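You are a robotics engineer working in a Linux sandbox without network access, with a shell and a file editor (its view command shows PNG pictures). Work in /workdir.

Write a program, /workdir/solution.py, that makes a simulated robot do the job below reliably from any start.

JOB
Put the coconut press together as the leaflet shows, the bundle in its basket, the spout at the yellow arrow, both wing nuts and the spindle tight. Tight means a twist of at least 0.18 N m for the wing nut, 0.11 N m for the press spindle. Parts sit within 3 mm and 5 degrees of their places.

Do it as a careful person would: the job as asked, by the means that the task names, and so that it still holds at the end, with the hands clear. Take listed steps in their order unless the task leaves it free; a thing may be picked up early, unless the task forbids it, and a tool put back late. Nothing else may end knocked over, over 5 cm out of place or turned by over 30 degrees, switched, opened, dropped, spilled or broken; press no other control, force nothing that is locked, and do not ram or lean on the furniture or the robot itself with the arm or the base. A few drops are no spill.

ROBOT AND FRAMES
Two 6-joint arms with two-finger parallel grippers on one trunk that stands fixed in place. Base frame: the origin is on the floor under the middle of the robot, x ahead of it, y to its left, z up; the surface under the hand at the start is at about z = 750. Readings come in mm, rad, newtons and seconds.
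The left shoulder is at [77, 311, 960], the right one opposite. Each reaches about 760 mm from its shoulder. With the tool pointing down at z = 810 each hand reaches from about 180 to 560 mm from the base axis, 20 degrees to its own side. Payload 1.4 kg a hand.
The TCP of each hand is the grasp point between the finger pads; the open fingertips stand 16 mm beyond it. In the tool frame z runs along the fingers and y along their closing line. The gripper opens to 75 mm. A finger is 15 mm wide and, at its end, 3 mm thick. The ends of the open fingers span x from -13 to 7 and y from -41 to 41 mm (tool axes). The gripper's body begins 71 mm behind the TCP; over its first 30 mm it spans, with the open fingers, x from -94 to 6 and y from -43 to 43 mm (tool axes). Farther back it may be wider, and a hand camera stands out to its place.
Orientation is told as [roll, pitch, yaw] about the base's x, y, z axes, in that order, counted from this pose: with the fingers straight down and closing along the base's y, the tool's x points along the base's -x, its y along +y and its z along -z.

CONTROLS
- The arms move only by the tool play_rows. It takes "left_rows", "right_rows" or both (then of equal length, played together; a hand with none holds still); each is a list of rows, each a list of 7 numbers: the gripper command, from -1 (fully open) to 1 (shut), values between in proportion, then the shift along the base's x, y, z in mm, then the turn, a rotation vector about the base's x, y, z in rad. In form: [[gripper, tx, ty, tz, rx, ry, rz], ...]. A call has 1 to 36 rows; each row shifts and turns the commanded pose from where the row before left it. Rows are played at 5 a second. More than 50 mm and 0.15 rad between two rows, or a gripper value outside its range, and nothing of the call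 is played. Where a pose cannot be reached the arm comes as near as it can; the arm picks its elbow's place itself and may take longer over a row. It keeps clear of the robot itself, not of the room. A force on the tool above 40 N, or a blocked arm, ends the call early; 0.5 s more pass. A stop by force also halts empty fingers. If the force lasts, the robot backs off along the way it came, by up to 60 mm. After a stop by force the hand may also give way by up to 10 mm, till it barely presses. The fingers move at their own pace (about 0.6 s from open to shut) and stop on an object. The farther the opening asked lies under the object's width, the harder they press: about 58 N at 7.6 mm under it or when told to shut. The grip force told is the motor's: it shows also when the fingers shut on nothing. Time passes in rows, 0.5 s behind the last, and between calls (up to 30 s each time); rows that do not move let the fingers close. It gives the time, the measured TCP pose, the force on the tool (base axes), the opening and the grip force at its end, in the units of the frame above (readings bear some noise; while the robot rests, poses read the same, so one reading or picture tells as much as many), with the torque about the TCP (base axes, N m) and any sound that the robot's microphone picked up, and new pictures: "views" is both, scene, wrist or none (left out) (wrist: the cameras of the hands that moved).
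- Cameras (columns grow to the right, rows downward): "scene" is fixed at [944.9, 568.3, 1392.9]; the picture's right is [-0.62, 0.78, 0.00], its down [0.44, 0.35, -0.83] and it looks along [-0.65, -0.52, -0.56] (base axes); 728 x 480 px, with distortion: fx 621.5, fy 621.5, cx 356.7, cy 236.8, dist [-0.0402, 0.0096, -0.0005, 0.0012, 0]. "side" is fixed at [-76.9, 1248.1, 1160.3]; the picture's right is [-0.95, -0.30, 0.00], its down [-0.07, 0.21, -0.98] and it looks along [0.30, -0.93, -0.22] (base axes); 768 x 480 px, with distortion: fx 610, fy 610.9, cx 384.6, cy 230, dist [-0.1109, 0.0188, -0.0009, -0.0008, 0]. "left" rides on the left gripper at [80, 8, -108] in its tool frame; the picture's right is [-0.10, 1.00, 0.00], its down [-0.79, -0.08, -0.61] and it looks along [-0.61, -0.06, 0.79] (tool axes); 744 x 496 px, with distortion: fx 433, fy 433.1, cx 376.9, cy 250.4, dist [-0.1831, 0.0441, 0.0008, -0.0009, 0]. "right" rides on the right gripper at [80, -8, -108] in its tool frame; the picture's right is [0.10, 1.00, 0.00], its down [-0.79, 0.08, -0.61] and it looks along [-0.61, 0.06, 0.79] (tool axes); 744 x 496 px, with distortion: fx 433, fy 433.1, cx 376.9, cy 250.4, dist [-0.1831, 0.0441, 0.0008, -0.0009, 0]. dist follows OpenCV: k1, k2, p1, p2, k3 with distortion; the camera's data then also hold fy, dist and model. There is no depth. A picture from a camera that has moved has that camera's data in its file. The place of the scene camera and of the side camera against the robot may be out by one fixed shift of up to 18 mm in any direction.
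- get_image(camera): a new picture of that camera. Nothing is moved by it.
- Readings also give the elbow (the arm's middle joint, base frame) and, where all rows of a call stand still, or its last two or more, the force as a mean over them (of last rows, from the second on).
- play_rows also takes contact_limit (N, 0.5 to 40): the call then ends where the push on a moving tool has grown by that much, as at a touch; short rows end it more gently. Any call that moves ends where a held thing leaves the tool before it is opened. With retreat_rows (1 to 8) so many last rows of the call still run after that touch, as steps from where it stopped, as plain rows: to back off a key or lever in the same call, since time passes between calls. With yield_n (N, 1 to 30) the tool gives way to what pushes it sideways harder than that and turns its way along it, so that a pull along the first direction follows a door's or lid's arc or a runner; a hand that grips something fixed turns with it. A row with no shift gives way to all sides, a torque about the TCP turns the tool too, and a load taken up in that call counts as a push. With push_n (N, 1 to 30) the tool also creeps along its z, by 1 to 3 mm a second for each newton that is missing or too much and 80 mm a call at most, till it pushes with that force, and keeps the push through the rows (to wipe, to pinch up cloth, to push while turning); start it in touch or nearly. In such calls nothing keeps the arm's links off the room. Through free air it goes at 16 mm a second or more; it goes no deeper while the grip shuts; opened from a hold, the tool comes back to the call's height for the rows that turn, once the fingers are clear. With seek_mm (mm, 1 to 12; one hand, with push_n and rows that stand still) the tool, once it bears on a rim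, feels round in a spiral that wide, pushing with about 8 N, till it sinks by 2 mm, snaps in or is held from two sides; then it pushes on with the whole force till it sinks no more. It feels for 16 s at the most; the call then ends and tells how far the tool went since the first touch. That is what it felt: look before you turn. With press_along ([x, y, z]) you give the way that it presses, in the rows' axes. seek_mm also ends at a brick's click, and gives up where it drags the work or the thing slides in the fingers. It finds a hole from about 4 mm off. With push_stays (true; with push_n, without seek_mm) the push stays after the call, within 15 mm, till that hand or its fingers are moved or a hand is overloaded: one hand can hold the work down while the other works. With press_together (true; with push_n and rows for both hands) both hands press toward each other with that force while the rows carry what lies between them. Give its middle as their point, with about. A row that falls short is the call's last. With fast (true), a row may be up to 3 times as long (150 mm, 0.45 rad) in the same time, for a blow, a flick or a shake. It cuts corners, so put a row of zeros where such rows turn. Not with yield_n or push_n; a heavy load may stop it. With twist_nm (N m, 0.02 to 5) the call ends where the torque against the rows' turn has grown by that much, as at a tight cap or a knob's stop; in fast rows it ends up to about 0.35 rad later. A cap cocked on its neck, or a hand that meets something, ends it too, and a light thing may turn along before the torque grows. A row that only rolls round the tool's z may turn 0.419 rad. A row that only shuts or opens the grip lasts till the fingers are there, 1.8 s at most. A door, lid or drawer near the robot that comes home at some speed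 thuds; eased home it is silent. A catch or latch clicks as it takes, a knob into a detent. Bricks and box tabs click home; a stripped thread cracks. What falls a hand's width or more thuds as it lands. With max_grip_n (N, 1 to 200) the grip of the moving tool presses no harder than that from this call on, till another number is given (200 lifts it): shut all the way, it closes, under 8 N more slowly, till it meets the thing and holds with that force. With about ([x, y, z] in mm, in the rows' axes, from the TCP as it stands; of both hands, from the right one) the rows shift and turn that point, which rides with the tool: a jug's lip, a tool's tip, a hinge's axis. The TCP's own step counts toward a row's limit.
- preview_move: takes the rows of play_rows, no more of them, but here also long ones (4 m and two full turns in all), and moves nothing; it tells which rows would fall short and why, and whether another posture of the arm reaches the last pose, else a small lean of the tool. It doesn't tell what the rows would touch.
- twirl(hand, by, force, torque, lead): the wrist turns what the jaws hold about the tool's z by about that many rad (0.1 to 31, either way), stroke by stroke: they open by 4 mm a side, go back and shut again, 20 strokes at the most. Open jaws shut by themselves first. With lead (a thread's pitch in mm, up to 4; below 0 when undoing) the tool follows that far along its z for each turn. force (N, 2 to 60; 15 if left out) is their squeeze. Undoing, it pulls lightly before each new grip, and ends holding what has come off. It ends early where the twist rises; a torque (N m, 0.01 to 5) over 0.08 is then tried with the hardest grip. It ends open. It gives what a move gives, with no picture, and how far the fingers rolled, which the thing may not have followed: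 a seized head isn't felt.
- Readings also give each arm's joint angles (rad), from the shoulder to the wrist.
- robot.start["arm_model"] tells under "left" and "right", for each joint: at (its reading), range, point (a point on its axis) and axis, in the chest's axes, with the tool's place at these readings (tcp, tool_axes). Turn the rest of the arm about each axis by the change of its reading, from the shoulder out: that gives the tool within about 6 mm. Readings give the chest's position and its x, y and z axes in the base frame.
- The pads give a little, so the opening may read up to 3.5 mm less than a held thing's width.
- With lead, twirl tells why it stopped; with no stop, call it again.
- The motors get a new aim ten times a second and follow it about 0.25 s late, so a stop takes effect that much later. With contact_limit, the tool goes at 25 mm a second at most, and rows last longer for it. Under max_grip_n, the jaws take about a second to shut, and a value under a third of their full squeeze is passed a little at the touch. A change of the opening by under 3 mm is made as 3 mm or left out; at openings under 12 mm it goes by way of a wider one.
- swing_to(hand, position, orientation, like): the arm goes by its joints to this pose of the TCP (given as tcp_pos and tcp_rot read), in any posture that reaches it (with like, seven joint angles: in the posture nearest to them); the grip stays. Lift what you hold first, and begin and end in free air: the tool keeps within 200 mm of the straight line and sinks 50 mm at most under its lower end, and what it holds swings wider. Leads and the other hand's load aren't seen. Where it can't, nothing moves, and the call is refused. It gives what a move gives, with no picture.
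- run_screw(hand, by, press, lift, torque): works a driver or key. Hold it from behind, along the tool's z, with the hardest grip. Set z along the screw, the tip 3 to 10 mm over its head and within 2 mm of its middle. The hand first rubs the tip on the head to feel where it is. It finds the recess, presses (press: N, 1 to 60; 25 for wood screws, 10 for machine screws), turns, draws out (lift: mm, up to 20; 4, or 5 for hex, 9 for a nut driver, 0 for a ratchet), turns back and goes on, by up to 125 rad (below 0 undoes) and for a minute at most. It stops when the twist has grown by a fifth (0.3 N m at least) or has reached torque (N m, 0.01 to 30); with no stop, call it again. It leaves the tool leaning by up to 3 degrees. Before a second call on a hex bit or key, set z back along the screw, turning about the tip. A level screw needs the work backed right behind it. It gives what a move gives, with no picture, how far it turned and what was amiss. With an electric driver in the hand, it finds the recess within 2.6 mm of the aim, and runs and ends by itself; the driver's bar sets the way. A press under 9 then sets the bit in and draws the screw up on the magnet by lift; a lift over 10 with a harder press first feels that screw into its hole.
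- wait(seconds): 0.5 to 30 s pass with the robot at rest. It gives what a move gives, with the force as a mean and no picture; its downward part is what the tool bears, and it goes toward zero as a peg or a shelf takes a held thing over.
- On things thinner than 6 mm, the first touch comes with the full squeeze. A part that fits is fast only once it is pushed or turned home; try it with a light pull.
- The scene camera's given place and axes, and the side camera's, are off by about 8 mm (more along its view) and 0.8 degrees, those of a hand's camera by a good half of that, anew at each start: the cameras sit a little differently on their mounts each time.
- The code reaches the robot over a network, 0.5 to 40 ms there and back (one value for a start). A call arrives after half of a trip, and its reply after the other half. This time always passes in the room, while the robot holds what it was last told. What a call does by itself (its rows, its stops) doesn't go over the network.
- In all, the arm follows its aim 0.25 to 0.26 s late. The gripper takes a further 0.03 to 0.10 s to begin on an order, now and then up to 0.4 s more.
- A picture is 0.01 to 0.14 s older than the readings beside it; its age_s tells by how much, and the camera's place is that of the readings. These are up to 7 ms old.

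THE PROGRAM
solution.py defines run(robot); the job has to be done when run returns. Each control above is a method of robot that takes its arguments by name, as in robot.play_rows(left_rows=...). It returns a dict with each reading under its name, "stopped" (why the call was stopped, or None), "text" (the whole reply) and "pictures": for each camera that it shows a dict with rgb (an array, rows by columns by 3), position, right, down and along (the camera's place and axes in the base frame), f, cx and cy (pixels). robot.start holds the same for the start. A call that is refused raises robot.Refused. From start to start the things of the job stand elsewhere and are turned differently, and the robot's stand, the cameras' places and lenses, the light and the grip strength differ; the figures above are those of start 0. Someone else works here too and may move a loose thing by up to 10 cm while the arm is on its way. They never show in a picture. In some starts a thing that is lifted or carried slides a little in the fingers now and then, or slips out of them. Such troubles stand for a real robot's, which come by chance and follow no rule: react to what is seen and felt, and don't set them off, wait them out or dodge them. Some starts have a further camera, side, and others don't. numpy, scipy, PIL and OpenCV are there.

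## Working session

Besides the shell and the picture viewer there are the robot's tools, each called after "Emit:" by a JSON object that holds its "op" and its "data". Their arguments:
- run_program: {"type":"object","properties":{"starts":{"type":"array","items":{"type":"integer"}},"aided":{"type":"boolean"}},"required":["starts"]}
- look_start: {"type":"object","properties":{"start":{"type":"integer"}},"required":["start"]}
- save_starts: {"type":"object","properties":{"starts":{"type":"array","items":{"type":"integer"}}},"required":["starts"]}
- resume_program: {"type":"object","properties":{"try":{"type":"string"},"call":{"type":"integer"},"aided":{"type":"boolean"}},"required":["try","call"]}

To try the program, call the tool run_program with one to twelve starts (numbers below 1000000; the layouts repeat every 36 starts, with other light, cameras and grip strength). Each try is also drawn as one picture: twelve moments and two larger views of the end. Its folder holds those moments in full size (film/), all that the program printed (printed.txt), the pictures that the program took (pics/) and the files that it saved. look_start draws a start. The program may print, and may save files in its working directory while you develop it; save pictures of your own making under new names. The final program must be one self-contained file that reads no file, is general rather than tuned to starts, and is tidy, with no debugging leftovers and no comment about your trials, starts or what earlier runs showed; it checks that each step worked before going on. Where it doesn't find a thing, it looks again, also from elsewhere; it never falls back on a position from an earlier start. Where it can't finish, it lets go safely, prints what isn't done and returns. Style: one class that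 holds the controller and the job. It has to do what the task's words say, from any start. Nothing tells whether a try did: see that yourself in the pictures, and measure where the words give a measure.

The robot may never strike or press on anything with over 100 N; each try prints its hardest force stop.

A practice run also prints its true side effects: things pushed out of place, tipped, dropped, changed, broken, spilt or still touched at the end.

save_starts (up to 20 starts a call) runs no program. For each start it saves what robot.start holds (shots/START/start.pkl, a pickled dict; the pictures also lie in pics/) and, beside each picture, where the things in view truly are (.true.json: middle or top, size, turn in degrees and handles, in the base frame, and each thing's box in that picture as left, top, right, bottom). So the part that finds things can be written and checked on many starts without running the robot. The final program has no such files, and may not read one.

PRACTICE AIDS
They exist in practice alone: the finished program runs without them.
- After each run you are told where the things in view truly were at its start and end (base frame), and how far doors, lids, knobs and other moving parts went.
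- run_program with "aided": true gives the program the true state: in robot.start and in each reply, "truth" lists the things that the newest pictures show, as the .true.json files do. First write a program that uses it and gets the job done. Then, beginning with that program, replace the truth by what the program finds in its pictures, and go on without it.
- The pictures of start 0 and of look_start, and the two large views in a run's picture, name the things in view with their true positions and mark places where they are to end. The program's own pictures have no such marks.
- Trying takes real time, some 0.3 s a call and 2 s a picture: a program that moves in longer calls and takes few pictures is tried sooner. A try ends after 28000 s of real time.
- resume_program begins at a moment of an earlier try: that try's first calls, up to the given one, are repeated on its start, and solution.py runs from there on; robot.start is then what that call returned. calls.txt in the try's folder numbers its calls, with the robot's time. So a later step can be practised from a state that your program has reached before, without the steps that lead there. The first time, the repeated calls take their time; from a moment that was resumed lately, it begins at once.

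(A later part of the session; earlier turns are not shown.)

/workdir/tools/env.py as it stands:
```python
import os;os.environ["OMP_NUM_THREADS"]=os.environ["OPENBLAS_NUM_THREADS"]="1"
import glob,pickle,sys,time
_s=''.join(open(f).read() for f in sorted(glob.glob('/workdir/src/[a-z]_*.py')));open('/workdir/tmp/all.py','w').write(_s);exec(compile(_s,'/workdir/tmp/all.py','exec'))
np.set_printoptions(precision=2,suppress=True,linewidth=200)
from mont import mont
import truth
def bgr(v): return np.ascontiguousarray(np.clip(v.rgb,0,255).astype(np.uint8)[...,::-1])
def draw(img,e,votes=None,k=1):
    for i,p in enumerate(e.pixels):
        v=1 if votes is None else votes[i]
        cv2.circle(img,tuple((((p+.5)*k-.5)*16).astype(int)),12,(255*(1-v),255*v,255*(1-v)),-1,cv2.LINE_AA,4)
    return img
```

```bash
cd /workdir; cat src/b_edges.py src/e_search.py
```

```text
# ---------------------------------------------------------------- matching edges in pictures

def ramp(value, low, high):
    return np.clip((value - low) / (high - low), 0, 1)


def paint_share(paint, rgb):
    """How much (0 to 1) the colours look like a paint."""
    r, g, b = np.moveaxis(np.log(rgb + 8), -1, 0)
    if paint == 'green':
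        return ramp(g - r, .03, .22)
    if paint == 'brass':
        return ramp(g - b - 1.3 * np.abs(r - g), .15, .42)
    if paint == 'red':
        return ramp(r - g - 1.2 * np.abs(g - b), .12, .45)
    if paint == 'black':
        return ramp(-np.maximum(r, g), -5., -4.55) * ramp(-np.abs(r - g), -.36, -.22)
    if paint == 'pale':
        return ramp(-np.abs(r - g), -.175, -.1) * ramp(g, 4.2, 4.7)
    return np.ones(r.shape)


def prepare(picture, arm):
    """A picture of a hand's camera with its lens and its colour gradients."""
    rgb = cv2.GaussianBlur(np.asarray(picture['rgb'], np.float32), (0, 0), .7)
    return Record(picture=picture, arm=arm, rgb=rgb, lens=lens_of(picture), size=np.array(rgb.shape[1::-1]),
                  dx=cv2.Sobel(rgb, -1, 1, 0, scale=1 / 8), dy=cv2.Sobel(rgb, -1, 0, 1, scale=1 / 8))


def in_picture(view, pixels, margin=3):
    return ((pixels > margin) & (pixels < view.size - 1 - margin)).all(-1)


def project_edges(view, camera, T, points, tangents):
    """Pixels and normals of edge points, and how far they move along these per step of their pose T."""
    world = carry(T, points)
    local = carry(inverse(camera), world)
    pixels = to_pixels(view.lens, local)
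    rates = (to_pixels(view.lens, local[:, None] + .05 * camera[:3, :3]) - pixels[:, None]) / .05
    heading = np.einsum('ni,nij->nj', tangents @ T[:3, :3].T, rates)
    normals = unit(heading[:, ::-1] * [1, -1])
    pull = np.einsum('nij,nj->ni', rates, normals)
    return Record(world=world, tangents=tangents, pixels=pixels, normals=normals, length=norm(heading, axis=1),
                  rates=np.hstack([pull, np.cross(world - T[:3, 3], pull)]))


def subset(record, chosen):
    return Record(**{name: value[chosen] for name, value in vars(record).items()})


def edge_candidates(view, edges, reach):
    """For each edge point, the offsets along its normal at which the picture has a fitting edge, and their worth."""
    steps = np.arange(-reach - 2, reach + 3)
    spots = edges.pixels[:, None] + steps[:, None] * edges.normals[:, None]
    aside = 1.5 * edges.normals[:, None, ::-1] * [1, -1]
    dx, dy = ((sample(d, spots) + sample(d, spots + aside) + sample(d, spots - aside)) / 3 for d in (view.dx, view.dy))
    nx, ny = edges.normals.T[:, :, None, None]
    rgb = sample(view.rgb, spots)
    rise = dx * nx + dy * ny
    size, skew = (norm(d - .55 * d.mean(-1, keepdims=True), axis=-1) for d in (rise, dx * ny - dy * nx))
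    clean = np.maximum(size - skew, 0)
    worth = clean ** 2 / (clean ** 2 + (1.2 + rgb.mean(-1) / 70) ** 2)
    for paint in set(edges.paint) - {'steel'}:
        rows = edges.paint == paint
        if paint in ('shade', 'black'):
            worth[rows] *= np.where(rise[rows].sum(-1) > 0, 1, .1)
        if paint != 'shade':
            share = paint_share(paint, rgb[rows])
            inside = np.maximum(np.roll(share, 2, 1), np.roll(share, 3, 1))
            outside = np.minimum(np.roll(share, -2, 1), np.roll(share, -3, 1))
            worth[rows] *= (.15 + .85 * inside) * (1 - (.3 if paint == 'black' else .7) * outside)
    left, middle, right = size[:, 1:-3], size[:, 2:-2], size[:, 3:-1]
    worth = worth[:, 2:-2] * ((middle > left) & (middle >= right))
    worth *= np.minimum(1, 1.6 * middle / (cv2.dilate(size, np.ones((1, 9)))[:, 2:-2] + 1e-6))
    offsets = steps[2:-2] + np.clip((right - left) / np.maximum(4 * middle - 2 * left - 2 * right, 1e-6), -.5, .5)
    best = np.argsort(-worth, axis=1)[:, :3 + reach // 6]
    return np.take_along_axis(offsets, best, 1), np.take_along_axis(worth, best, 1)


DICE = np.random.default_rng(0).normal(size=(1200, 7)) * (np.arange(1200) > 0)[:, None]


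def match_edges(view, edges, spread, mean=np.zeros(6), reach=None):
    """The step of a pose (a priori mean, with covariance spread) that lays its edges on those of the picture.

    A seventh unknown lets outlines look a little fatter or thinner than they are."""
    values, vectors = np.linalg.eigh(spread)
    root = vectors * np.sqrt(np.maximum(values, 1e-12))
    rates = np.hstack([edges.rates @ root, .2 * edges.outline[:, None]])
    shift = edges.rates @ mean
    blur = np.percentile(norm(rates, axis=1), 80)
    start = np.r_[np.linalg.solve(root, -mean), 0]
    wide = reach is None
    offsets, worth = edge_candidates(view, edges, int(np.clip(3 * blur + 3, 4, 60)) if wide else reach)
    offsets = offsets - shift[:, None]
    weight = edges.weight * min(1, 60 / edges.weight.sum())

    def nearest(guesses, width):
        miss = offsets - (guesses @ rates.T)[..., None]
        vote = worth * np.exp(-.5 * np.minimum((miss / width) ** 2, 50))
        pick = vote.argmax(-1)[..., None]
        return np.take_along_axis(miss, pick, -1)[..., 0], np.take_along_axis(vote, pick, -1)[..., 0]

    def refine(guesses, first_width):
        for width in np.r_[first_width, np.geomspace(first_width, .8, 8)]:
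            miss, vote = nearest(guesses, width)
            pull = vote * weight * edges.trust / (.55 * width) ** 2
            normal = np.swapaxes(pull[..., None] * rates, 1, 2) @ rates + np.eye(7)
            guesses = guesses + np.linalg.solve(normal, ((pull * miss) @ rates - guesses)[..., None])[..., 0]
        best = np.argmax(nearest(guesses, 1.2)[1] @ weight - .12 * (guesses ** 2).sum(1))
        return guesses[best], normal[best]

    guess, scatter = start, 1.2 * np.eye(7)
    for _ in range(2 if wide and blur > .8 else 0):
        width = max(1.5, .2 * np.percentile(norm(rates @ scatter, axis=1), 80))
        throws = guess + DICE @ scatter.T
        grid = np.arange(-64, 65)
        table = (worth[..., None] * np.exp(-.5 * np.minimum(((offsets[..., None] - grid) / width) ** 2, 50))).max(1)
        cells = np.clip(np.round(throws @ rates.T), -64, 64).astype(int) + 64
        merit = table[np.arange(len(table)), cells] @ weight - .12 * (throws ** 2).sum(1)
        guess, normal = refine(np.vstack([guess, throws[np.argsort(-merit)[:14]]]), width)
        scatter = np.linalg.cholesky(np.linalg.inv(.5 * np.eye(7) + normal / 200))
    guess = refine(guess[None], 1.5)[0]
    miss, vote = (a[0] for a in nearest(guess[None], 1.))
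    step = mean + root @ guess[:6]
    full = np.hstack([edges.rates, rates[:, 6:]])
    pull = vote * weight * edges.trust / .45 ** 2
    normal = full.T @ (pull[:, None] * full)
    vector = full.T @ (pull * (miss + full @ np.r_[step, guess[6]]))
    fat = normal[:6, 6] / (normal[6, 6] + 1)
    return Record(step=step, match=vote @ weight / weight.sum(), votes=vote, misses=miss,
                  surprise=norm(guess), information=normal[:6, :6] - np.outer(fat, normal[6, :6]),
                  vector=vector[:6] - fat * vector[6])


def visible_edges(view, camera, T, body, others=(), most=400):
    """The edge points of a body that the camera should see; the normals of outline points point outward."""
    eye = camera[:3, 3]
    scale = norm(carry(T, body.middle) - eye) / view.lens[0]
    pieces = [contour(solid, carry(inverse(T), eye), max(3.5 * scale, 1.2)) for solid in body.solids]
    points, tangents = (np.concatenate(part) for part in zip(*pieces))
    edges = project_edges(view, camera, T, points, tangents)
    counts = [len(piece[0]) for piece in pieces]
    for name in ('paint', 'rounding', 'telltale'):
        setattr(edges, name, np.repeat([getattr(solid, name, False) for solid in body.solids], counts))
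    share = np.cumsum(np.minimum(edges.length * scale, 1))
    edges = subset(edges, in_picture(view, edges.pixels) & (np.diff(np.floor(share), prepend=-1) > 0))
    away = norm(edges.world - eye, axis=1)
    aside = edges.rates[:, :3] / np.maximum(norm(edges.rates[:, :3], axis=1, keepdims=True) ** 2, 1e-9)
    rays = unit(np.vstack([edges.world + k * aside for k in (0, 1, -1)]) - eye)
    ranges, paints = (a.reshape(3, -1) for a in cast([(T, body), *others], eye, rays))
    behind = ranges - away
    edges.outline = (behind[1:].max(0) > 4 + 6 * scale) * 1.
    side = np.where(behind[1] >= behind[2], 1., -1.)
    own = paints == edges.paint
    side = np.where((edges.outline == 0) & (own[1] != own[2]), np.where(own[2], 1., -1.), side)
    shaded = np.zeros(paints.shape, bool)
    if 'green' in edges.paint:
        above = carry(inverse(T), eye + np.minimum(ranges, 1e4).reshape(-1, 1) * rays + .1 * Z)
        clear = np.min([distance(solid, above) for solid in body.solids if solid.paint == 'green'], 0)
        shaded = (paints == 'green') & (clear.reshape(3, -1) < .05)
        side = np.where((edges.outline == 0) & own[1] & own[2] & (shaded[1] != shaded[2]), 2. * shaded[2] - 1, side)
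    edges.normals, edges.rates = edges.normals * side[:, None], edges.rates * side[:, None]
    inset = edges.outline * edges.rounding * (np.abs(unit(aside) @ T[:3, :3]).sum(1) - 1)
    edges.pixels = edges.pixels - (inset * norm(edges.rates[:, :3], axis=1))[:, None] * edges.normals
    distinct = np.where(side > 0, paints[1], paints[2]) != edges.paint
    wall = np.where(side > 0, shaded[2], shaded[1]) & (edges.paint == 'green')
    glare = (edges.paint == 'brass') & (rays[:len(away), 2] < -.93)
    edges.paint = np.where(wall, 'shade', np.where(distinct & ~glare, edges.paint, 'steel'))
    edges.trust = np.where(wall, .15, np.where(edges.outline > 0, 1., .4))
    edges.weight = np.select([wall, distinct, edges.outline > 0], [.4, 1., .7], body.creases)
    seen = np.flatnonzero((behind[0] > -.6) & (behind[1:].min(0) > -4 - 6 * scale) & (edges.weight > 0))
    return subset(edges, seen[np.unique(np.linspace(0, len(seen) - 1, min(most, len(seen))).astype(int))])


def fit_shape(view, camera, T, body, spread, others=()):
    """The pose near T at which a body's edges lie on those of the picture; None if too little of it is in view.

    Its margin is positive if enough edges of every direction have been found."""
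    found, reach, fit = T, None, None
    for _ in range(4):
        edges = visible_edges(view, camera, found, body, others)
        if len(edges.weight) < 25:
            return None
        fit = match_edges(view, edges, spread, step_between(found, T), reach)
        fit.vector = fit.vector + fit.information @ step_between(T, found)
        fit.T, fit.edges = nudged(found, fit.step), edges
        moved = np.abs(edges.rates @ fit.step).max()
        if moved < 1.5:
            break
        found, reach = fit.T, None if moved > 8 else 4
    fit.telltale = fit.votes[edges.telltale].sum() / (edges.telltale.sum() + 3)
    fit.shown = min(1., edges.weight.sum() / 50)
    facing = edges.weight * (about_z(circle(12)[:6])[:, :2, 0] @ edges.normals.T) ** 4
    weakest = np.min((facing @ fit.votes + 3 * fit.match) / (facing.sum(1) + 3))
    fit.margin = min(fit.match, 2 * weakest) - body.match - .25 * (1 - fit.shown)
    return fit


# ---------------------------------------------------------------- searching a picture for a thing

PAINTS = np.array(['black', 'brass', 'green', 'pale', 'red', 'shade', 'steel'])
SIGHTS = unit(thinned(unit(np.mgrid[-9:9:18j, -9:9:18j, -9:9:18j].reshape(3, -1).T), .27))


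def poise(body, T):
    """The cosine of the angle by which a body is tipped from the way it usually rests."""
    return T[..., 2, :3] @ body.rests[0, 2, :3]


def has_fallen(body, T):
    return poise(body, T) < .7


def sketches_of(body, view):
    """The edge points of a body as seen from each of the SIGHTS."""
    if body.sketches is None:
        found = []
        for sight in SIGHTS:
            camera = pose(body.middle + 420 * sight, turn(turn_onto(Z, -sight)))
            edges = visible_edges(view, camera, np.eye(4), body)
            shares = np.cumsum(edges.weight / edges.weight.sum() + .25 * edges.telltale / (edges.telltale.sum() + 3))
            edges = subset(edges, np.searchsorted(shares, (np.arange(56) + .5) / 56 * shares[-1]))
            found.append((edges.world, edges.tangents, np.searchsorted(PAINTS, edges.paint)))
        body.sketches = Record(**dict(zip(('points', 'tangents', 'paint'), map(np.array, zip(*found)))))
    return body.sketches


def chart(view, camera, blinds):
    """Maps of a picture: the distance to an edge of each of 8 directions, the borders of each paint, what is free."""
    dx, dy = (d - .55 * d.mean(-1, keepdims=True) for d in (view.dx, view.dy))
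    doubled = cv2.GaussianBlur(np.stack([(dx * dx - dy * dy).sum(-1), 2 * (dx * dy).sum(-1)], -1), (0, 0), .7) @ [1, 1j]
    slope = 100 * np.sqrt(doubled) / (1.2 + view.rgb.mean(-1) / 70)
    edges = cv2.Canny(slope.real.astype(np.int16), slope.imag.astype(np.int16), 70, 140, L2gradient=True) > 0
    gaps = [cv2.distanceTransform(np.uint8(~(edges & (np.abs(wrapped(np.angle(doubled) - angle)) < .65))),
                                  cv2.DIST_L2, 3) for angle in circle(8)]
    around = np.ones((7, 7))
    borders = [cv2.dilate(cv2.dilate(share, around) * (1 - .8 * cv2.erode(share, around) * (share.min() < 1)), around)
               for share in (np.float32(paint_share(paint, view.rgb)) for paint in PAINTS)]
    grid = np.stack(np.meshgrid(*(np.arange(1.5, size, 4) for size in view.size)), -1)
    eye, rays = camera[:3, 3], to_rays(view.lens, grid.reshape(-1, 2)) @ camera[:3, :3].T
    ranges = (TABLE - eye[2]) / np.minimum(rays[:, 2], -.01)
    free = (cast(blinds, eye, rays)[0] > ranges) & (ranges < 700)
    free = cv2.resize(np.uint8(free.reshape(grid.shape[:2])), tuple(view.size), interpolation=cv2.INTER_NEAREST)
    free = cv2.erode(free, around, borderValue=0) > 0
    return Record(gaps=np.array(gaps), borders=np.array(borders), free=free, spots=np.argwhere(edges & free))


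def search(view, camera, maps, body, dice, count=12000):
    """The likeliest poses of a body at rest on the bench: throws that put one of its edge points on an edge of
    the picture, of which the best are improved by trial."""
    sketches, eye = sketches_of(body, view), camera[:3, 3]

    def sketch(T, toward_eye):
        return subset(sketches, (np.einsum('nij,ni->nj', T[:, :3, :3], toward_eye) @ SIGHTS.T).argmax(1))

    def merit(T, width):
        edges, seen = sketch(T, eye - carry(T, [body.middle])[:, 0]), inverse(camera) @ T
        points, tangents = carry(seen, edges.points), edges.tangents @ np.swapaxes(seen[:, :3, :3], 1, 2)
        x, y = np.moveaxis(np.clip(to_pixels(view.lens, points) + .5, 0, view.size - 1).astype(int), -1, 0)
        heading = tangents * points[..., 2:] - points * tangents[..., 2:]
        way = np.round(np.arctan2(heading[..., 1], heading[..., 0]) * 8 / np.pi).astype(int)
        along, across = (1 / (1 + (maps.gaps[(way + k) % 8, y, x] / width) ** 2) for k in (4, 0))
        votes = (along - .35 * across) * (.1 + maps.borders[edges.paint, y, x])
        return np.where(maps.free[y, x], votes, .2).mean(1) - .08 * has_fallen(body, T)

    def throws(paint, count):
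        odds = maps.borders[paint][tuple(maps.spots.T)].astype(float) ** 3 + 1e-9
        rays = to_rays(view.lens, dice.choice(maps.spots, count, p=odds / odds.sum())[:, ::-1]) @ camera[:3, :3].T
        rests = body.rests[dice.integers(len(body.rests), size=count) * dice.integers(2, size=count)]
        T = about_z(dice.uniform(0, 2 * np.pi, count)) @ rests
        edges = sketch(T, -rays)
        chosen = ((edges.paint == paint) + dice.random(edges.paint.shape)).argmax(1)
        points = carry(T, edges.points[np.arange(count), chosen, None])[:, 0]
        ranges = (body.level + points[:, 2] - eye[2]) / rays[:, 2]
        return pose(eye + ranges[:, None] * rays - points) @ T

    def best(T, width, spacing, most):
        merits = np.concatenate([merit(some, width) for some in np.array_split(T, len(T) // 1500 + 1)])
        order = np.argsort(-merits)
        marks = np.hstack([carry(T[order], [body.middle])[:, 0] / spacing, 1.2 * T[order, 2, :3]])
        return T[order[np.sort(np.unique(np.round(marks), axis=0, return_index=True)[1])[:most]]]

    if len(maps.spots) == 0:
        return []
    paints, least = np.unique(sketches.paint), 1.2 + body.radius / 70
    T = best(np.vstack([throws(paint, count // len(paints)) for paint in paints]), 2.5 * least, 12, 30)
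    for size in (3, 2, 1.3, .8):
        shifts = dice.normal(size=(60, len(T), 3)) * size * least * (np.arange(60) > 0)[:, None, None]
        yaws = shifts[..., 2] * 1.5 / body.radius
        yaws[36:], shifts[36:] = yaws[36:] / 3 + circle(24)[:, None], shifts[36:] / 3
        pivots = np.where(T[:, 2, 2:3] > .9, T[:, :3, 3], carry(T, [body.middle])[:, 0])
        trials = pose(pivots + shifts * [1, 1, 0]) @ about_z(yaws) @ pose(-pivots) @ T
        merits = merit(trials.reshape(-1, 4, 4), least * max(1, .6 * size)).reshape(60, -1)
        T = trials[merits.argmax(0), np.arange(len(T))]
    T = best(T, least, 20, 6)
    return zip(T, merit(T, least))
```

```bash
cd /workdir/tools; grep -n "extra\|rows are steps\|gentle\|drop=5\|6 \* X" ../src/*.py | head; (WD=w0 timeout 500 python3 mock.py 1 24 23 2>&1 | tail -8) & (WD=w1 timeout 500 python3 mock.py 31 21 26 2>&1 | tail -8); wait
```

```text
../src/d_parts.py:155:         job_step('bundle', 0, 25, [68, 0], 1., (5, 9), lean=.3, drop=5), job_step('plate', 0, 76, [21], .7, (3, 4)),
../src/g_move.py:7:        extra = int(max(norm(step[:3]) / 45, norm(step[3:]) / .14))
../src/g_move.py:8:        aims = np.vstack([np.linspace(arm.aim, aims[0], extra + 2)[1:], aims[1:]])
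../src/g_move.py:143:        else:  # rows are steps, so only where the arm ends up tells where its command stands
../src/h_look.py:26:        own = [(pose(6 * X), TRUNK)] + hand_bodies(self.place(arm), arm.opening)
../src/i_grasp.py:91:            gentle = 8 + 150 * thing.shape.mass if has_fallen(thing.shape, planned) else np.inf
../src/i_grasp.py:92:            self.set_grip(arm, 0, 4, max_grip_n=min(thing.shape.squeeze, gentle))
The press is together and tight.
1 t771 cpu47 pics162  pan:r0.32 bas:l0.97 bun:l0.24 pla:l0.97 tub:r0.89 tub:r0.81 bea:r0.32[ 0.   0.  -0.5] nut:r0.15 nut:r0.72 spi:r0.52 [8, 8, 13]
The press is together and tight.
24 t744 cpu49 pics166  pan:l0.67 bas:l0.98 bun:l0.67 pla:l0.97 tub:r0.90 tub:r0.90 bea:r0.78 nut:r0.56 nut:r0.78 spi:r0.22> spi:r0.29 [9, 8, 10]
The press is together and tight.
23 t952 cpu41 pics189  bas:l0.97 pan:l0.67 bas:l0.97 bun:l0.61 pla:l0.93 tub:r0.78 tub:r0.63 bea:r0.52 nut:l0.30 nut:l0.05> nut:l0.37 spi:r0.09> spi:r0.23 [8, 19, 14]
The press is together and tight.
31 t1013 cpu62 pics200  bas:r0.97 pan:l0.20> pan:l0.07 bas:r0.98 bun:l0.30> bun:r0.56 pla:l0.82 tub:r0.63 tub:r0.90 bea:r0.52 nut:r0.24 nut:r0.35 spi:r0.10> spi:r0.04> spi:r0.00 [17, 8, 15]
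The press is together and tight.
21 t1005 cpu40 pics194  pan:l0.27> pan:l0.44 bas:l0.98 bun:l0.58 pla:l0.81 tub:r0.63 tub:r0.78 bea:r0.26 nut:r0.24> nut:l0.45 nut:r0.28 spi:r0.09> spi:r0.13 [16, 10, 18]
The press is together and tight.
26 t828 cpu51 pics178  pan:l0.25 bas:l0.97 bun:l0.17 pla:l1.00 tub:r0.90 tub:r0.78 bea:r0.72 nut:r0.78 nut:r0.00> nut:r0.07> nut:r0.14 spi:r0.25 [9, 11, 13]
```

Emit:
{"op": "run_program", "data": {"starts": [21,23,26,60,61,64,65,66,69,70,71,46], "aided": true}}

```text
start 21: the program ran to its end; ended at 1671 s after 1047 calls; force stops 0; side effects: none; picture: runs/031_start21/film.png
truly, at the start (base frame, mm): press base middle [477.0, 37.0, 830.0], turned -11.0 degrees; spouted drip pan middle [541.0, 225.0, 770.0], turned -101.0 degrees; punched press basket middle [360.0, 208.0, 793.0], turned 73.0 degrees; grated coconut bundle middle [350.0, 380.0, 784.0], turned -133.0 degrees; pressing plate middle [575.0, 477.0, 782.0], turned -35.0 degrees; spacer tube middle [555.0, -190.0, 815.0], turned -90.0 degrees; spacer tube middle [554.0, -250.0, 815.0], turned -90.0 degrees; cross beam middle [509.0, -212.0, 770.0], turned 92.0 degrees; wing nut middle [350.0, -256.0, 770.0], turned -29.0 degrees; wing nut middle [354.0, -400.0, 770.0], turned -82.0 degrees; press spindle middle [599.0, -345.0, 769.0], turned -7.0 degrees; coconut press parts board middle [490.0, 335.0, 754.0], turned -93.0 degrees; coconut press parts board middle [464.0, -275.0, 769.0], turned -90.0 degrees
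truly, at the end (base frame, mm): press base middle [477.0, 37.0, 830.0], turned -11.0 degrees; spouted drip pan middle [475.0, 24.0, 777.0], turned -12.0 degrees; punched press basket middle [478.0, 37.0, 806.0], turned 180.0 degrees; grated coconut bundle middle [478.0, 35.0, 800.0], turned 167.0 degrees; pressing plate middle [479.0, 37.0, 851.0], turned -125.0 degrees; spacer tube middle [561.0, 20.0, 822.0], turned -5.0 degrees; spacer tube middle [394.0, 54.0, 822.0], turned -35.0 degrees; cross beam middle [478.0, 38.0, 891.0], turned -11.0 degrees; wing nut middle [561.0, 20.0, 909.0], turned -95.0 degrees; wing nut middle [394.0, 54.0, 909.0], turned -5.0 degrees; press spindle middle [478.0, 38.0, 919.0], turned 109.0 degrees; coconut press parts board middle [490.0, 335.0, 754.0], turned -93.0 degrees; coconut press parts board middle [464.0, -275.0, 769.0], turned -90.0 degrees
The press is together and tight.

start 23: the program ran to its end; ended at 1642 s after 1000 calls; force stops 0; side effects: none; picture: runs/031_start23/film.png
truly, at the start (base frame, mm): press base middle [537.0, 10.0, 830.0], turned 176.0 degrees; spouted drip pan middle [517.0, 232.0, 770.0], turned -163.0 degrees; punched press basket middle [340.0, 264.0, 795.0], turned -68.0 degrees; grated coconut bundle middle [361.0, 454.0, 784.0], turned 135.0 degrees; pressing plate middle [486.0, 465.0, 782.0], turned 54.0 degrees; spacer tube middle [565.0, -177.0, 815.0], turned -90.0 degrees; spacer tube middle [565.0, -237.0, 815.0], turned -90.0 degrees; cross beam middle [395.0, -400.0, 770.0], turned 7.0 degrees; wing nut middle [361.0, -114.0, 765.0], turned -120.0 degrees; wing nut middle [348.0, -259.0, 770.0], turned -141.0 degrees; press spindle middle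 [559.0, -360.0, 769.0], turned 68.0 degrees; coconut press parts board middle [476.0, 322.0, 754.0], turned -93.0 degrees; coconut press parts board middle [475.0, -262.0, 769.0], turned -90.0 degrees
truly, at the end (base frame, mm): press base middle [471.0, 12.0, 830.0], turned 170.0 degrees; spouted drip pan middle [473.0, 25.0, 777.0], turned 171.0 degrees; punched press basket middle [472.0, 12.0, 806.0], turned -62.0 degrees; grated coconut bundle middle [471.0, 12.0, 800.0], turned 69.0 degrees; pressing plate middle [471.0, 14.0, 851.0], turned -20.0 degrees; spacer tube middle [556.0, -2.0, 822.0], turned -27.0 degrees; spacer tube middle [388.0, 27.0, 822.0], turned -132.0 degrees; cross beam middle [472.0, 12.0, 891.0], turned -9.0 degrees; wing nut middle [555.0, -2.0, 909.0], turned 26.0 degrees; wing nut middle [387.0, 26.0, 909.0], turned 1.0 degrees; press spindle middle [472.0, 12.0, 919.0], turned 110.0 degrees; coconut press parts board middle [476.0, 322.0, 754.0], turned -93.0 degrees; coconut press parts board middle [475.0, -262.0, 769.0], turned -90.0 degrees
The press is together and tight.

start 26: the program ran to its end; ended at 1306 s after 785 calls; force stops 0; side effects: none; picture: runs/031_start26/film.png
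truly, at the start (base frame, mm): press base middle [358.0, 44.0, 830.0], turned -173.0 degrees; spouted drip pan middle [438.0, 300.0, 770.0], turned 54.0 degrees; punched press basket middle [241.0, 298.0, 795.0], turned 175.0 degrees; grated coconut bundle middle [233.0, 447.0, 784.0], turned 174.0 degrees; pressing plate middle [426.0, 461.0, 783.0], turned 9.0 degrees; spacer tube middle [471.0, -169.0, 815.0], turned -86.0 degrees; spacer tube middle [475.0, -229.0, 815.0], turned -86.0 degrees; cross beam middle [329.0, -223.0, 770.0], turned -108.0 degrees; wing nut middle [201.0, -245.0, 759.0], turned 102.0 degrees; wing nut middle [292.0, -393.0, 770.0], turned 59.0 degrees; press spindle middle [508.0, -384.0, 767.0], turned -123.0 degrees; coconut press parts board middle [375.0, 337.0, 754.0], turned -90.0 degrees; coconut press parts board middle [387.0, -260.0, 769.0], turned -86.0 degrees; coconut press leaflet middle [676.0, -29.0, 883.0], turned -91.0 degrees
truly, at the end (base frame, mm): press base middle [358.0, 44.0, 830.0], turned -173.0 degrees; spouted drip pan middle [358.0, 56.0, 777.0], turned -173.0 degrees; punched press basket middle [359.0, 43.0, 806.0], turned 152.0 degrees; grated coconut bundle middle [357.0, 43.0, 800.0], turned 144.0 degrees; pressing plate middle [358.0, 44.0, 851.0], turned 104.0 degrees; spacer tube middle [274.0, 34.0, 822.0], turned -56.0 degrees; spacer tube middle [443.0, 54.0, 822.0], turned -132.0 degrees; cross beam middle [358.0, 44.0, 891.0], turned -173.0 degrees; wing nut middle [443.0, 54.0, 909.0], turned -46.0 degrees; wing nut middle [274.0, 33.0, 909.0], turned 76.0 degrees; press spindle middle [358.0, 44.0, 919.0], turned 67.0 degrees; coconut press parts board middle [375.0, 337.0, 754.0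], turned -90.0 degrees; coconut press parts board middle [387.0, -260.0, 769.0], turned -86.0 degrees
The press is together and tight.

start 60: the program ran to its end; ended at 1206 s after 727 calls; force stops 0; side effects: none; picture: runs/031_start60/film.png
truly, at the start (base frame, mm): press base middle [359.0, -77.0, 830.0], turned 97.0 degrees; spouted drip pan middle [419.0, 158.0, 770.0], turned -176.0 degrees; punched press basket middle [246.0, 187.0, 795.0], turned 104.0 degrees; grated coconut bundle middle [341.0, 382.0, 782.0], turned 46.0 degrees; pressing plate middle [478.0, 328.0, 783.0], turned 101.0 degrees; spacer tube middle [438.0, -297.0, 815.0], turned -87.0 degrees; spacer tube middle [441.0, -357.0, 815.0], turned -87.0 degrees; cross beam middle [385.0, -462.0, 770.0], turned -82.0 degrees; wing nut middle [293.0, -321.0, 770.0], turned 20.0 degrees; wing nut middle [254.0, -391.0, 770.0], turned 139.0 degrees; press spindle middle [479.0, -505.0, 769.0], turned 87.0 degrees; coconut press parts board middle [367.0, 237.0, 754.0], turned -90.0 degrees; coconut press parts board middle [352.0, -386.0, 769.0], turned -87.0 degrees; coconut press leaflet middle [685.0, -87.0, 883.0], turned -83.0 degrees
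truly, at the end (base frame, mm): press base middle [359.0, -77.0, 830.0], turned 97.0 degrees; spouted drip pan middle [373.0, -75.0, 777.0], turned 97.0 degrees; punched press basket middle [359.0, -77.0, 806.0], turned -34.0 degrees; grated coconut bundle middle [358.0, -77.0, 800.0], turned -135.0 degrees; pressing plate middle [358.0, -77.0, 851.0], turned 137.0 degrees; spacer tube middle [370.0, -162.0, 822.0], turned -5.0 degrees; spacer tube middle [349.0, 8.0, 822.0], turned -120.0 degrees; cross beam middle [359.0, -77.0, 891.0], turned 97.0 degrees; wing nut middle [349.0, 7.0, 909.0], turned 137.0 degrees; wing nut middle [370.0, -162.0, 909.0], turned -74.0 degrees; press spindle middle [359.0, -77.0, 919.0], turned 97.0 degrees; coconut press parts board middle [352.0, -386.0, 769.0], turned -87.0 degrees; coconut press parts board middle [367.0, 237.0, 754.0], turned -90.0 degrees
The press is together and tight.

start 61: the program ran to its end; ended at 1426 s after 841 calls; force stops 0; side effects: none; picture: runs/031_start61/film.png
truly, at the start (base frame, mm): press base middle [400.0, 4.0, 830.0], turned 21.0 degrees; spouted drip pan middle [461.0, 281.0, 770.0], turned -161.0 degrees; punched press basket middle [309.0, 257.0, 795.0], turned -91.0 degrees; grated coconut bundle middle [231.0, 362.0, 782.0], turned -94.0 degrees; pressing plate middle [413.0, 402.0, 783.0], turned -91.0 degrees; spacer tube middle [451.0, -186.0, 815.0], turned -89.0 degrees; spacer tube middle [452.0, -246.0, 815.0], turned -89.0 degrees; cross beam middle [327.0, -407.0, 770.0], turned -177.0 degrees; wing nut middle [308.0, -210.0, 770.0], turned 29.0 degrees; wing nut middle [364.0, -278.0, 770.0], turned 133.0 degrees; press spindle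 middle [496.0, -285.0, 768.0], turned 91.0 degrees; coconut press parts board middle [396.0, 320.0, 754.0], turned -91.0 degrees; coconut press parts board middle [362.0, -272.0, 769.0], turned -89.0 degrees; coconut press leaflet middle [694.0, 39.0, 883.0], turned -90.0 degrees
truly, at the end (base frame, mm): press base middle [400.0, 4.0, 830.0], turned 21.0 degrees; spouted drip pan middle [406.0, -8.0, 777.0], turned 22.0 degrees; punched press basket middle [401.0, 4.0, 806.0], turned -76.0 degrees; grated coconut bundle middle [399.0, 7.0, 800.0], turned -10.0 degrees; pressing plate middle [401.0, 4.0, 851.0], turned -174.0 degrees; spacer tube middle [322.0, -26.0, 822.0], turned -125.0 degrees; spacer tube middle [480.0, 36.0, 822.0], turned -115.0 degrees; cross beam middle [400.0, 4.0, 891.0], turned -158.0 degrees; wing nut middle [321.0, -26.0, 909.0], turned 60.0 degrees; wing nut middle [480.0, 35.0, 909.0], turned 112.0 degrees; press spindle middle [400.0, 4.0, 919.0], turned 141.0 degrees; coconut press parts board middle [396.0, 320.0, 754.0], turned -91.0 degrees; coconut press parts board middle [362.0, -272.0, 769.0], turned -89.0 degrees
The press is together and tight.

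start 64: the program ran to its end; ended at 556 s after 331 calls; force stops 0; side effects: none; picture: runs/031_start64/film.png
truly, at the start (base frame, mm): press base middle [439.0, 23.0, 830.0], turned -24.0 degrees; spouted drip pan middle [525.0, 293.0, 770.0], turned -159.0 degrees; punched press basket middle [375.0, 264.0, 795.0], turned -89.0 degrees; grated coconut bundle middle [350.0, 360.0, 784.0], turned -86.0 degrees; pressing plate middle [326.0, 478.0, 782.0], turned -67.0 degrees; spacer tube middle [490.0, -160.0, 815.0], turned -90.0 degrees; spacer tube middle [490.0, -220.0, 815.0], turned -90.0 degrees; cross beam middle [385.0, -245.0, 770.0], turned -90.0 degrees; wing nut middle [436.0, -217.0, 770.0], turned -88.0 degrees; wing nut middle [262.0, -342.0, 770.0], turned -75.0 degrees; press spindle middle [542.0, -274.0, 768.0], turned 107.0 degrees; coconut press parts board middle [459.0, 330.0, 754.0], turned -89.0 degrees; coconut press parts board middle [400.0, -245.0, 769.0], turned -90.0 degrees
truly, at the end (base frame, mm): press base middle [439.0, 23.0, 830.0], turned -24.0 degrees; spouted drip pan middle [434.0, 12.0, 777.0], turned -24.0 degrees; punched press basket middle [440.0, 24.0, 806.0], turned -62.0 degrees; grated coconut bundle middle [438.0, 24.0, 800.0], turned -59.0 degrees; pressing plate middle [439.0, 23.0, 851.0], turned -172.0 degrees; spacer tube middle [424.0, -165.0, 780.0], turned -85.0 degrees; spacer tube middle [517.0, -11.0, 822.0], turned -173.0 degrees; cross beam middle [385.0, -245.0, 770.0], turned -90.0 degrees; wing nut middle [436.0, -217.0, 770.0], turned -88.0 degrees; wing nut middle [262.0, -342.0, 770.0], turned -75.0 degrees; press spindle middle [542.0, -274.0, 768.0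], turned 107.0 degrees; coconut press parts board middle [459.0, 330.0, 754.0], turned -89.0 degrees; coconut press parts board middle [400.0, -245.0, 769.0], turned -90.0 degrees
Stopped because the second tube is nowhere to be seen.
Not done: second tube, beam, first nut, second nut, spindle.

start 65: the program ran to its end; ended at 1540 s after 951 calls; force stops 0; side effects: none; picture: runs/031_start65/film.png
truly, at the start (base frame, mm): press base middle [394.0, 10.0, 830.0], turned -170.0 degrees; spouted drip pan middle [532.0, 247.0, 770.0], turned -158.0 degrees; punched press basket middle [358.0, 222.0, 795.0], turned -103.0 degrees; grated coconut bundle middle [316.0, 400.0, 784.0], turned 75.0 degrees; pressing plate middle [478.0, 366.0, 783.0], turned -88.0 degrees; spacer tube middle [544.0, -176.0, 815.0], turned -95.0 degrees; spacer tube middle [538.0, -236.0, 815.0], turned -95.0 degrees; cross beam middle [434.0, -320.0, 770.0], turned -112.0 degrees; wing nut middle [316.0, -244.0, 770.0], turned -141.0 degrees; wing nut middle [339.0, -372.0, 770.0], turned -133.0 degrees; press spindle middle [539.0, -300.0, 769.0], turned 53.0 degrees; coconut press parts board middle [447.0, -253.0, 769.0], turned -95.0 degrees; coconut press parts board middle [465.0, 284.0, 754.0], turned -88.0 degrees
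truly, at the end (base frame, mm): press base middle [394.0, 10.0, 830.0], turned -170.0 degrees; spouted drip pan middle [392.0, 21.0, 777.0], turned -170.0 degrees; punched press basket middle [394.0, 9.0, 806.0], turned 13.0 degrees; grated coconut bundle middle [393.0, 12.0, 800.0], turned 7.0 degrees; pressing plate middle [394.0, 9.0, 851.0], turned -114.0 degrees; spacer tube middle [478.0, 24.0, 822.0], turned -20.0 degrees; spacer tube middle [310.0, -4.0, 822.0], turned -131.0 degrees; cross beam middle [395.0, 10.0, 891.0], turned -170.0 degrees; wing nut middle [310.0, -5.0, 909.0], turned -69.0 degrees; wing nut middle [478.0, 24.0, 909.0], turned -103.0 degrees; press spindle middle [395.0, 10.0, 919.0], turned 160.0 degrees; coconut press parts board middle [465.0, 284.0, 754.0], turned -88.0 degrees; coconut press parts board middle [447.0, -253.0, 769.0], turned -95.0 degrees
The press is together and tight.

start 66: the program ran to its end; ended at 1655 s after 993 calls; force stops 0; side effects: none; picture: runs/031_start66/film.png
truly, at the start (base frame, mm): press base middle [430.0, -62.0, 830.0], turned -59.0 degrees; spouted drip pan middle [435.0, 183.0, 770.0], turned -162.0 degrees; punched press basket middle [243.0, 217.0, 795.0], turned -47.0 degrees; grated coconut bundle middle [226.0, 338.0, 784.0], turned -5.0 degrees; pressing plate middle [385.0, 348.0, 783.0], turned 1.0 degrees; spacer tube middle [450.0, -276.0, 815.0], turned -91.0 degrees; spacer tube middle [449.0, -336.0, 815.0], turned -91.0 degrees; cross beam middle [343.0, -359.0, 770.0], turned -91.0 degrees; wing nut middle [256.0, -264.0, 770.0], turned 17.0 degrees; wing nut middle [398.0, -415.0, 770.0], turned -134.0 degrees; press spindle middle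 [540.0, -315.0, 765.0], turned -57.0 degrees; coconut press parts board middle [358.0, -359.0, 769.0], turned -91.0 degrees; coconut press parts board middle [370.0, 223.0, 754.0], turned -92.0 degrees; coconut press leaflet middle [685.0, -35.0, 883.0], turned -85.0 degrees
truly, at the end (base frame, mm): press base middle [430.0, -62.0, 830.0], turned -59.0 degrees; spouted drip pan middle [419.0, -68.0, 777.0], turned -59.0 degrees; punched press basket middle [429.0, -61.0, 806.0], turned 19.0 degrees; grated coconut bundle middle [430.0, -62.0, 800.0], turned 170.0 degrees; pressing plate middle [430.0, -61.0, 851.0], turned 74.0 degrees; spacer tube middle [474.0, -134.0, 822.0], turned -157.0 degrees; spacer tube middle [386.0, 11.0, 822.0], turned -111.0 degrees; cross beam middle [430.0, -63.0, 891.0], turned -59.0 degrees; wing nut middle [386.0, 11.0, 909.0], turned 69.0 degrees; wing nut middle [474.0, -135.0, 909.0], turned 155.0 degrees; press spindle middle [430.0, -63.0, 919.0], turned 62.0 degrees; coconut press parts board middle [358.0, -359.0, 769.0], turned -91.0 degrees; coconut press parts board middle [370.0, 223.0, 754.0], turned -92.0 degrees
The press is together and tight.

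start 69: the program ran to its end; ended at 1549 s after 930 calls; force stops 0; side effects: none; picture: runs/031_start69/film.png
truly, at the start (base frame, mm): press base middle [442.0, -59.0, 830.0], turned 125.0 degrees; spouted drip pan middle [533.0, 229.0, 770.0], turned -159.0 degrees; punched press basket middle [347.0, 185.0, 795.0], turned -166.0 degrees; grated coconut bundle middle [352.0, 347.0, 784.0], turned 105.0 degrees; pressing plate middle [479.0, 348.0, 783.0], turned -89.0 degrees; spacer tube middle [568.0, -291.0, 815.0], turned -96.0 degrees; spacer tube middle [561.0, -351.0, 815.0], turned -96.0 degrees; cross beam middle [595.0, -498.0, 770.0], turned 23.0 degrees; wing nut middle [362.0, -231.0, 770.0], turned 108.0 degrees; wing nut middle [334.0, -372.0, 770.0], turned -134.0 degrees; press spindle middle [620.0, -359.0, 767.0], turned -95.0 degrees; coconut press parts board middle [466.0, 266.0, 754.0], turned -89.0 degrees; coconut press parts board middle [469.0, -366.0, 769.0], turned -96.0 degrees
truly, at the end (base frame, mm): press base middle [442.0, -59.0, 830.0], turned 125.0 degrees; spouted drip pan middle [451.0, -53.0, 777.0], turned 124.0 degrees; punched press basket middle [440.0, -60.0, 806.0], turned -150.0 degrees; grated coconut bundle middle [441.0, -62.0, 800.0], turned 115.0 degrees; pressing plate middle [441.0, -60.0, 851.0], turned -170.0 degrees; spacer tube middle [394.0, 11.0, 822.0], turned -53.0 degrees; spacer tube middle [491.0, -129.0, 822.0], turned -129.0 degrees; cross beam middle [442.0, -59.0, 891.0], turned -55.0 degrees; wing nut middle [490.0, -129.0, 909.0], turned 73.0 degrees; wing nut middle [394.0, 11.0, 909.0], turned -108.0 degrees; press spindle middle [442.0, -59.0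, 919.0], turned -174.0 degrees; coconut press parts board middle [469.0, -366.0, 769.0], turned -96.0 degrees; coconut press parts board middle [466.0, 266.0, 754.0], turned -89.0 degrees
The press is together and tight.

start 70: the program ran to its end; ended at 1601 s after 989 calls; force stops 0; side effects: none; picture: runs/031_start70/film.png
truly, at the start (base frame, mm): press base middle [507.0, 9.0, 830.0], turned 80.0 degrees; spouted drip pan middle [538.0, 253.0, 770.0], turned 75.0 degrees; punched press basket middle [311.0, 275.0, 795.0], turned 13.0 degrees; grated coconut bundle middle [333.0, 478.0, 782.0], turned 155.0 degrees; pressing plate middle [497.0, 447.0, 783.0], turned 57.0 degrees; spacer tube middle [514.0, -186.0, 815.0], turned -84.0 degrees; spacer tube middle [520.0, -245.0, 815.0], turned -84.0 degrees; cross beam middle [552.0, -407.0, 770.0], turned 56.0 degrees; wing nut middle [292.0, -132.0, 759.0], turned -170.0 degrees; wing nut middle [287.0, -326.0, 770.0], turned 2.0 degrees; press spindle middle [477.0, -239.0, 769.0], turned 6.0 degrees; coconut press parts board middle [437.0, 334.0, 754.0], turned -88.0 degrees; coconut press parts board middle [433.0, -280.0, 769.0], turned -84.0 degrees
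truly, at the end (base frame, mm): press base middle [507.0, 9.0, 830.0], turned 80.0 degrees; spouted drip pan middle [520.0, 6.0, 777.0], turned 80.0 degrees; punched press basket middle [507.0, 9.0, 806.0], turned -81.0 degrees; grated coconut bundle middle [508.0, 7.0, 800.0], turned 9.0 degrees; pressing plate middle [507.0, 10.0, 851.0], turned 80.0 degrees; spacer tube middle [494.0, -75.0, 822.0], turned -74.0 degrees; spacer tube middle [522.0, 93.0, 822.0], turned -40.0 degrees; cross beam middle [507.0, 10.0, 891.0], turned 80.0 degrees; wing nut middle [493.0, -75.0, 909.0], turned 58.0 degrees; wing nut middle [522.0, 92.0, 909.0], turned -129.0 degrees; press spindle middle [507.0, 10.0, 919.0], turned 111.0 degrees; coconut press parts board middle [437.0, 334.0, 754.0], turned -88.0 degrees; coconut press parts board middle [433.0, -280.0, 769.0], turned -84.0 degrees
The press is together and tight.

start 71: the program ran to its end; ended at 1229 s after 738 calls; force stops 0; side effects: none; picture: runs/031_start71/film.png
truly, at the start (base frame, mm): press base middle [400.0, -37.0, 830.0], turned 165.0 degrees; spouted drip pan middle [506.0, 196.0, 770.0], turned -165.0 degrees; punched press basket middle [316.0, 186.0, 795.0], turned 157.0 degrees; grated coconut bundle middle [361.0, 352.0, 784.0], turned 55.0 degrees; pressing plate middle [467.0, 321.0, 783.0], turned -95.0 degrees; spacer tube middle [502.0, -235.0, 815.0], turned -94.0 degrees; spacer tube middle [498.0, -295.0, 815.0], turned -94.0 degrees; cross beam middle [391.0, -312.0, 770.0], turned -94.0 degrees; wing nut middle [298.0, -304.0, 770.0], turned 50.0 degrees; wing nut middle [295.0, -449.0, 766.0], turned -66.0 degrees; press spindle middle [559.0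, -330.0, 767.0], turned -30.0 degrees; coconut press parts board middle [444.0, 241.0, 754.0], turned -95.0 degrees; coconut press parts board middle [406.0, -313.0, 769.0], turned -94.0 degrees
truly, at the end (base frame, mm): press base middle [400.0, -37.0, 830.0], turned 165.0 degrees; spouted drip pan middle [404.0, -25.0, 777.0], turned 166.0 degrees; punched press basket middle [400.0, -38.0, 806.0], turned 96.0 degrees; grated coconut bundle middle [401.0, -39.0, 800.0], turned 50.0 degrees; pressing plate middle [401.0, -37.0, 851.0], turned -21.0 degrees; spacer tube middle [318.0, -16.0, 822.0], turned -8.0 degrees; spacer tube middle [483.0, -59.0, 822.0], turned -113.0 degrees; cross beam middle [400.0, -37.0, 891.0], turned 165.0 degrees; wing nut middle [318.0, -16.0, 909.0], turned 115.0 degrees; wing nut middle [482.0, -59.0, 909.0], turned -7.0 degrees; press spindle middle [400.0, -37.0, 919.0], turned -165.0 degrees; coconut press parts board middle [406.0, -313.0, 769.0], turned -94.0 degrees; coconut press parts board middle [444.0, 241.0, 754.0], turned -95.0 degrees
The press is together and tight.

start 46: the program ran to its end; ended at 1744 s after 1070 calls; force stops 0; side effects: none; picture: runs/031_start46/film.png
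truly, at the start (base frame, mm): press base middle [482.0, -29.0, 830.0], turned -15.0 degrees; spouted drip pan middle [579.0, 242.0, 770.0], turned 62.0 degrees; punched press basket middle [397.0, 217.0, 795.0], turned -60.0 degrees; grated coconut bundle middle [408.0, 368.0, 784.0], turned 113.0 degrees; pressing plate middle [531.0, 397.0, 783.0], turned -83.0 degrees; spacer tube middle [615.0, -227.0, 815.0], turned -90.0 degrees; spacer tube middle [615.0, -287.0, 815.0], turned -90.0 degrees; cross beam middle [436.0, -342.0, 770.0], turned -94.0 degrees; wing nut middle [342.0, -280.0, 760.0], turned 85.0 degrees; wing nut middle [378.0, -366.0, 770.0], turned -106.0 degrees; press spindle middle [590.0, -427.0, 769.0], turned 71.0 degrees; coconut press parts board middle [526.0, 314.0, 754.0], turned -83.0 degrees; coconut press parts board middle [525.0, -311.0, 769.0], turned -90.0 degrees
truly, at the end (base frame, mm): press base middle [482.0, -29.0, 830.0], turned -15.0 degrees; spouted drip pan middle [480.0, -42.0, 777.0], turned -15.0 degrees; punched press basket middle [483.0, -29.0, 806.0], turned 27.0 degrees; grated coconut bundle middle [482.0, -30.0, 800.0], turned 138.0 degrees; pressing plate middle [482.0, -30.0, 851.0], turned -128.0 degrees; spacer tube middle [564.0, -51.0, 822.0], turned -82.0 degrees; spacer tube middle [400.0, -7.0, 822.0], turned -121.0 degrees; cross beam middle [481.0, -29.0, 891.0], turned 165.0 degrees; wing nut middle [399.0, -8.0, 909.0], turned -111.0 degrees; wing nut middle [564.0, -51.0, 909.0], turned 173.0 degrees; press spindle middle [481.0, -29.0, 919.0], turned 106.0 degrees; coconut press parts board middle [526.0, 314.0, 754.0], turned -83.0 degrees; coconut press parts board middle [525.0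, -311.0, 769.0], turned -90.0 degrees
The press is together and tight.
```

```bash
cd /workdir; cp -r src tmp/src_031; cd tools; grep -n "=====" ../runs/031_start64/log.txt; W=170 ./lg 031_start64 | awk '/===== first tube/,0' | grep -v "travel\|scan" | head -50
```

```text
110:  30   86.1 ===== pan
240: 112  200.8 ===== basket
306: 144  242.9 ===== bundle
414: 194  317.3 ===== plate
479: 224  361.6 ===== first tube
563: 261  418.2 ===== second tube
 224  361.6 ===== first tube
 227  369.3 plan_grip first tube => right m0.63 tcp[ 2.  3. 85.] z[ 0.04  0.74 -0.67] x[-0.03 -0.67 -0.74] stopNone cpu1.8
 233  379.9 take right first tube => (True, 'F[-3.2  1.4 -0.2] M[ 0.   -0.01 -0.02] o18.4', '[0.9 0.1 -0.7 0.1 0.0 -0.1]') cpu0.4
 235  381.6 check_load right => lean 2.2 o18.4 cpu0.1
 237  387.6 check_load right => lean 2.0 o18.4 cpu0.1
 251  407.4 hover right => [84.7 -0.6 165.2 ] y149.9 l0.2 cpu0.5
 252  409.3 lower right => 16.0 F[2.7 2.  0.2] M[-0.08 -0.01  0.03] o18.4 rel[85.0 -1.3 150.6 -] y149.7 l0.3 cpu0.0
 253  412.6 lower right => 140.1 F[-0.4  0.   0.4] M[-0.06  0.    0.01] o18.4 rel[86.5 1.1 24.3 -] y149.8 l1.3 cpu0.0
 254  414.1 lower right => 13.8 F[-0.4  0.4  4. ] M[-0.13  0.25  0.02] o18.4 rel[87.3 1.3 13.9 -] y149.8 l1.4 cpu0.0
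 261  418.2 set_in right first tube => ('released', '[84.8 1.7 15.8 -] y147.3 l0.2') cpu1.3
 261  418.2 TRUTH [439.0, 23.0, 830.0] -24.0 basket[ 1 1 56] y-38 t0 pan[ 0 -12 27] y0 t0 plate[ 0 0 101] y-148 t0 tube[85 1 72] y-149 t0 bundle[-1 1 50] y-35 t0
 261  418.2 ===== second tube
 264  427.9 plan_grip second tube => right m0.78 tcp[ -0.  -3. 104.] z[ 0.03  0.58 -0.81] x[-0.03 -0.81 -0.59] stopNone cpu3.1
 270  441.4 take right second tube => (True, 'F[-2.4 -0.9 -0.2] M[ 0.03 -0.06  0.  ] o18.4', '[0.4 -0.7 -0.4 0.1 0.1 -0.2]') cpu0.4
 272  443.2 check_load right => lean 1.9 o18.4 cpu0.1
 273  444.6 TEXT play_rows stopped in row 4 (right hand): the held thing left the tool; the commanded pose is now the measured one
 273  444.6 lose second tube => [([424.0, -165.0, 780.0], 77), ([517.0, -11.0, 822.0], 0)] cpu0.0
 287  463.6   NEW r second tube None m0.43 w28 t0.00 [0.2 -0.1 0.0 0.3 0.1 -0.0] -> [361.2  70.3 756. ] y130.1 l0.0
 330  550.3 TRUTH [439.0, 23.0, 830.0] -24.0 basket[ 1 1 56] y-38 t0 pan[ 0 -12 27] y0 t0 plate[ 0 0 101] y-148 t0 tube[85 1 72] y-149 t0 bundle[-1 1 50] y-35 t0
 331  556.0 cpu 118.415414733
```

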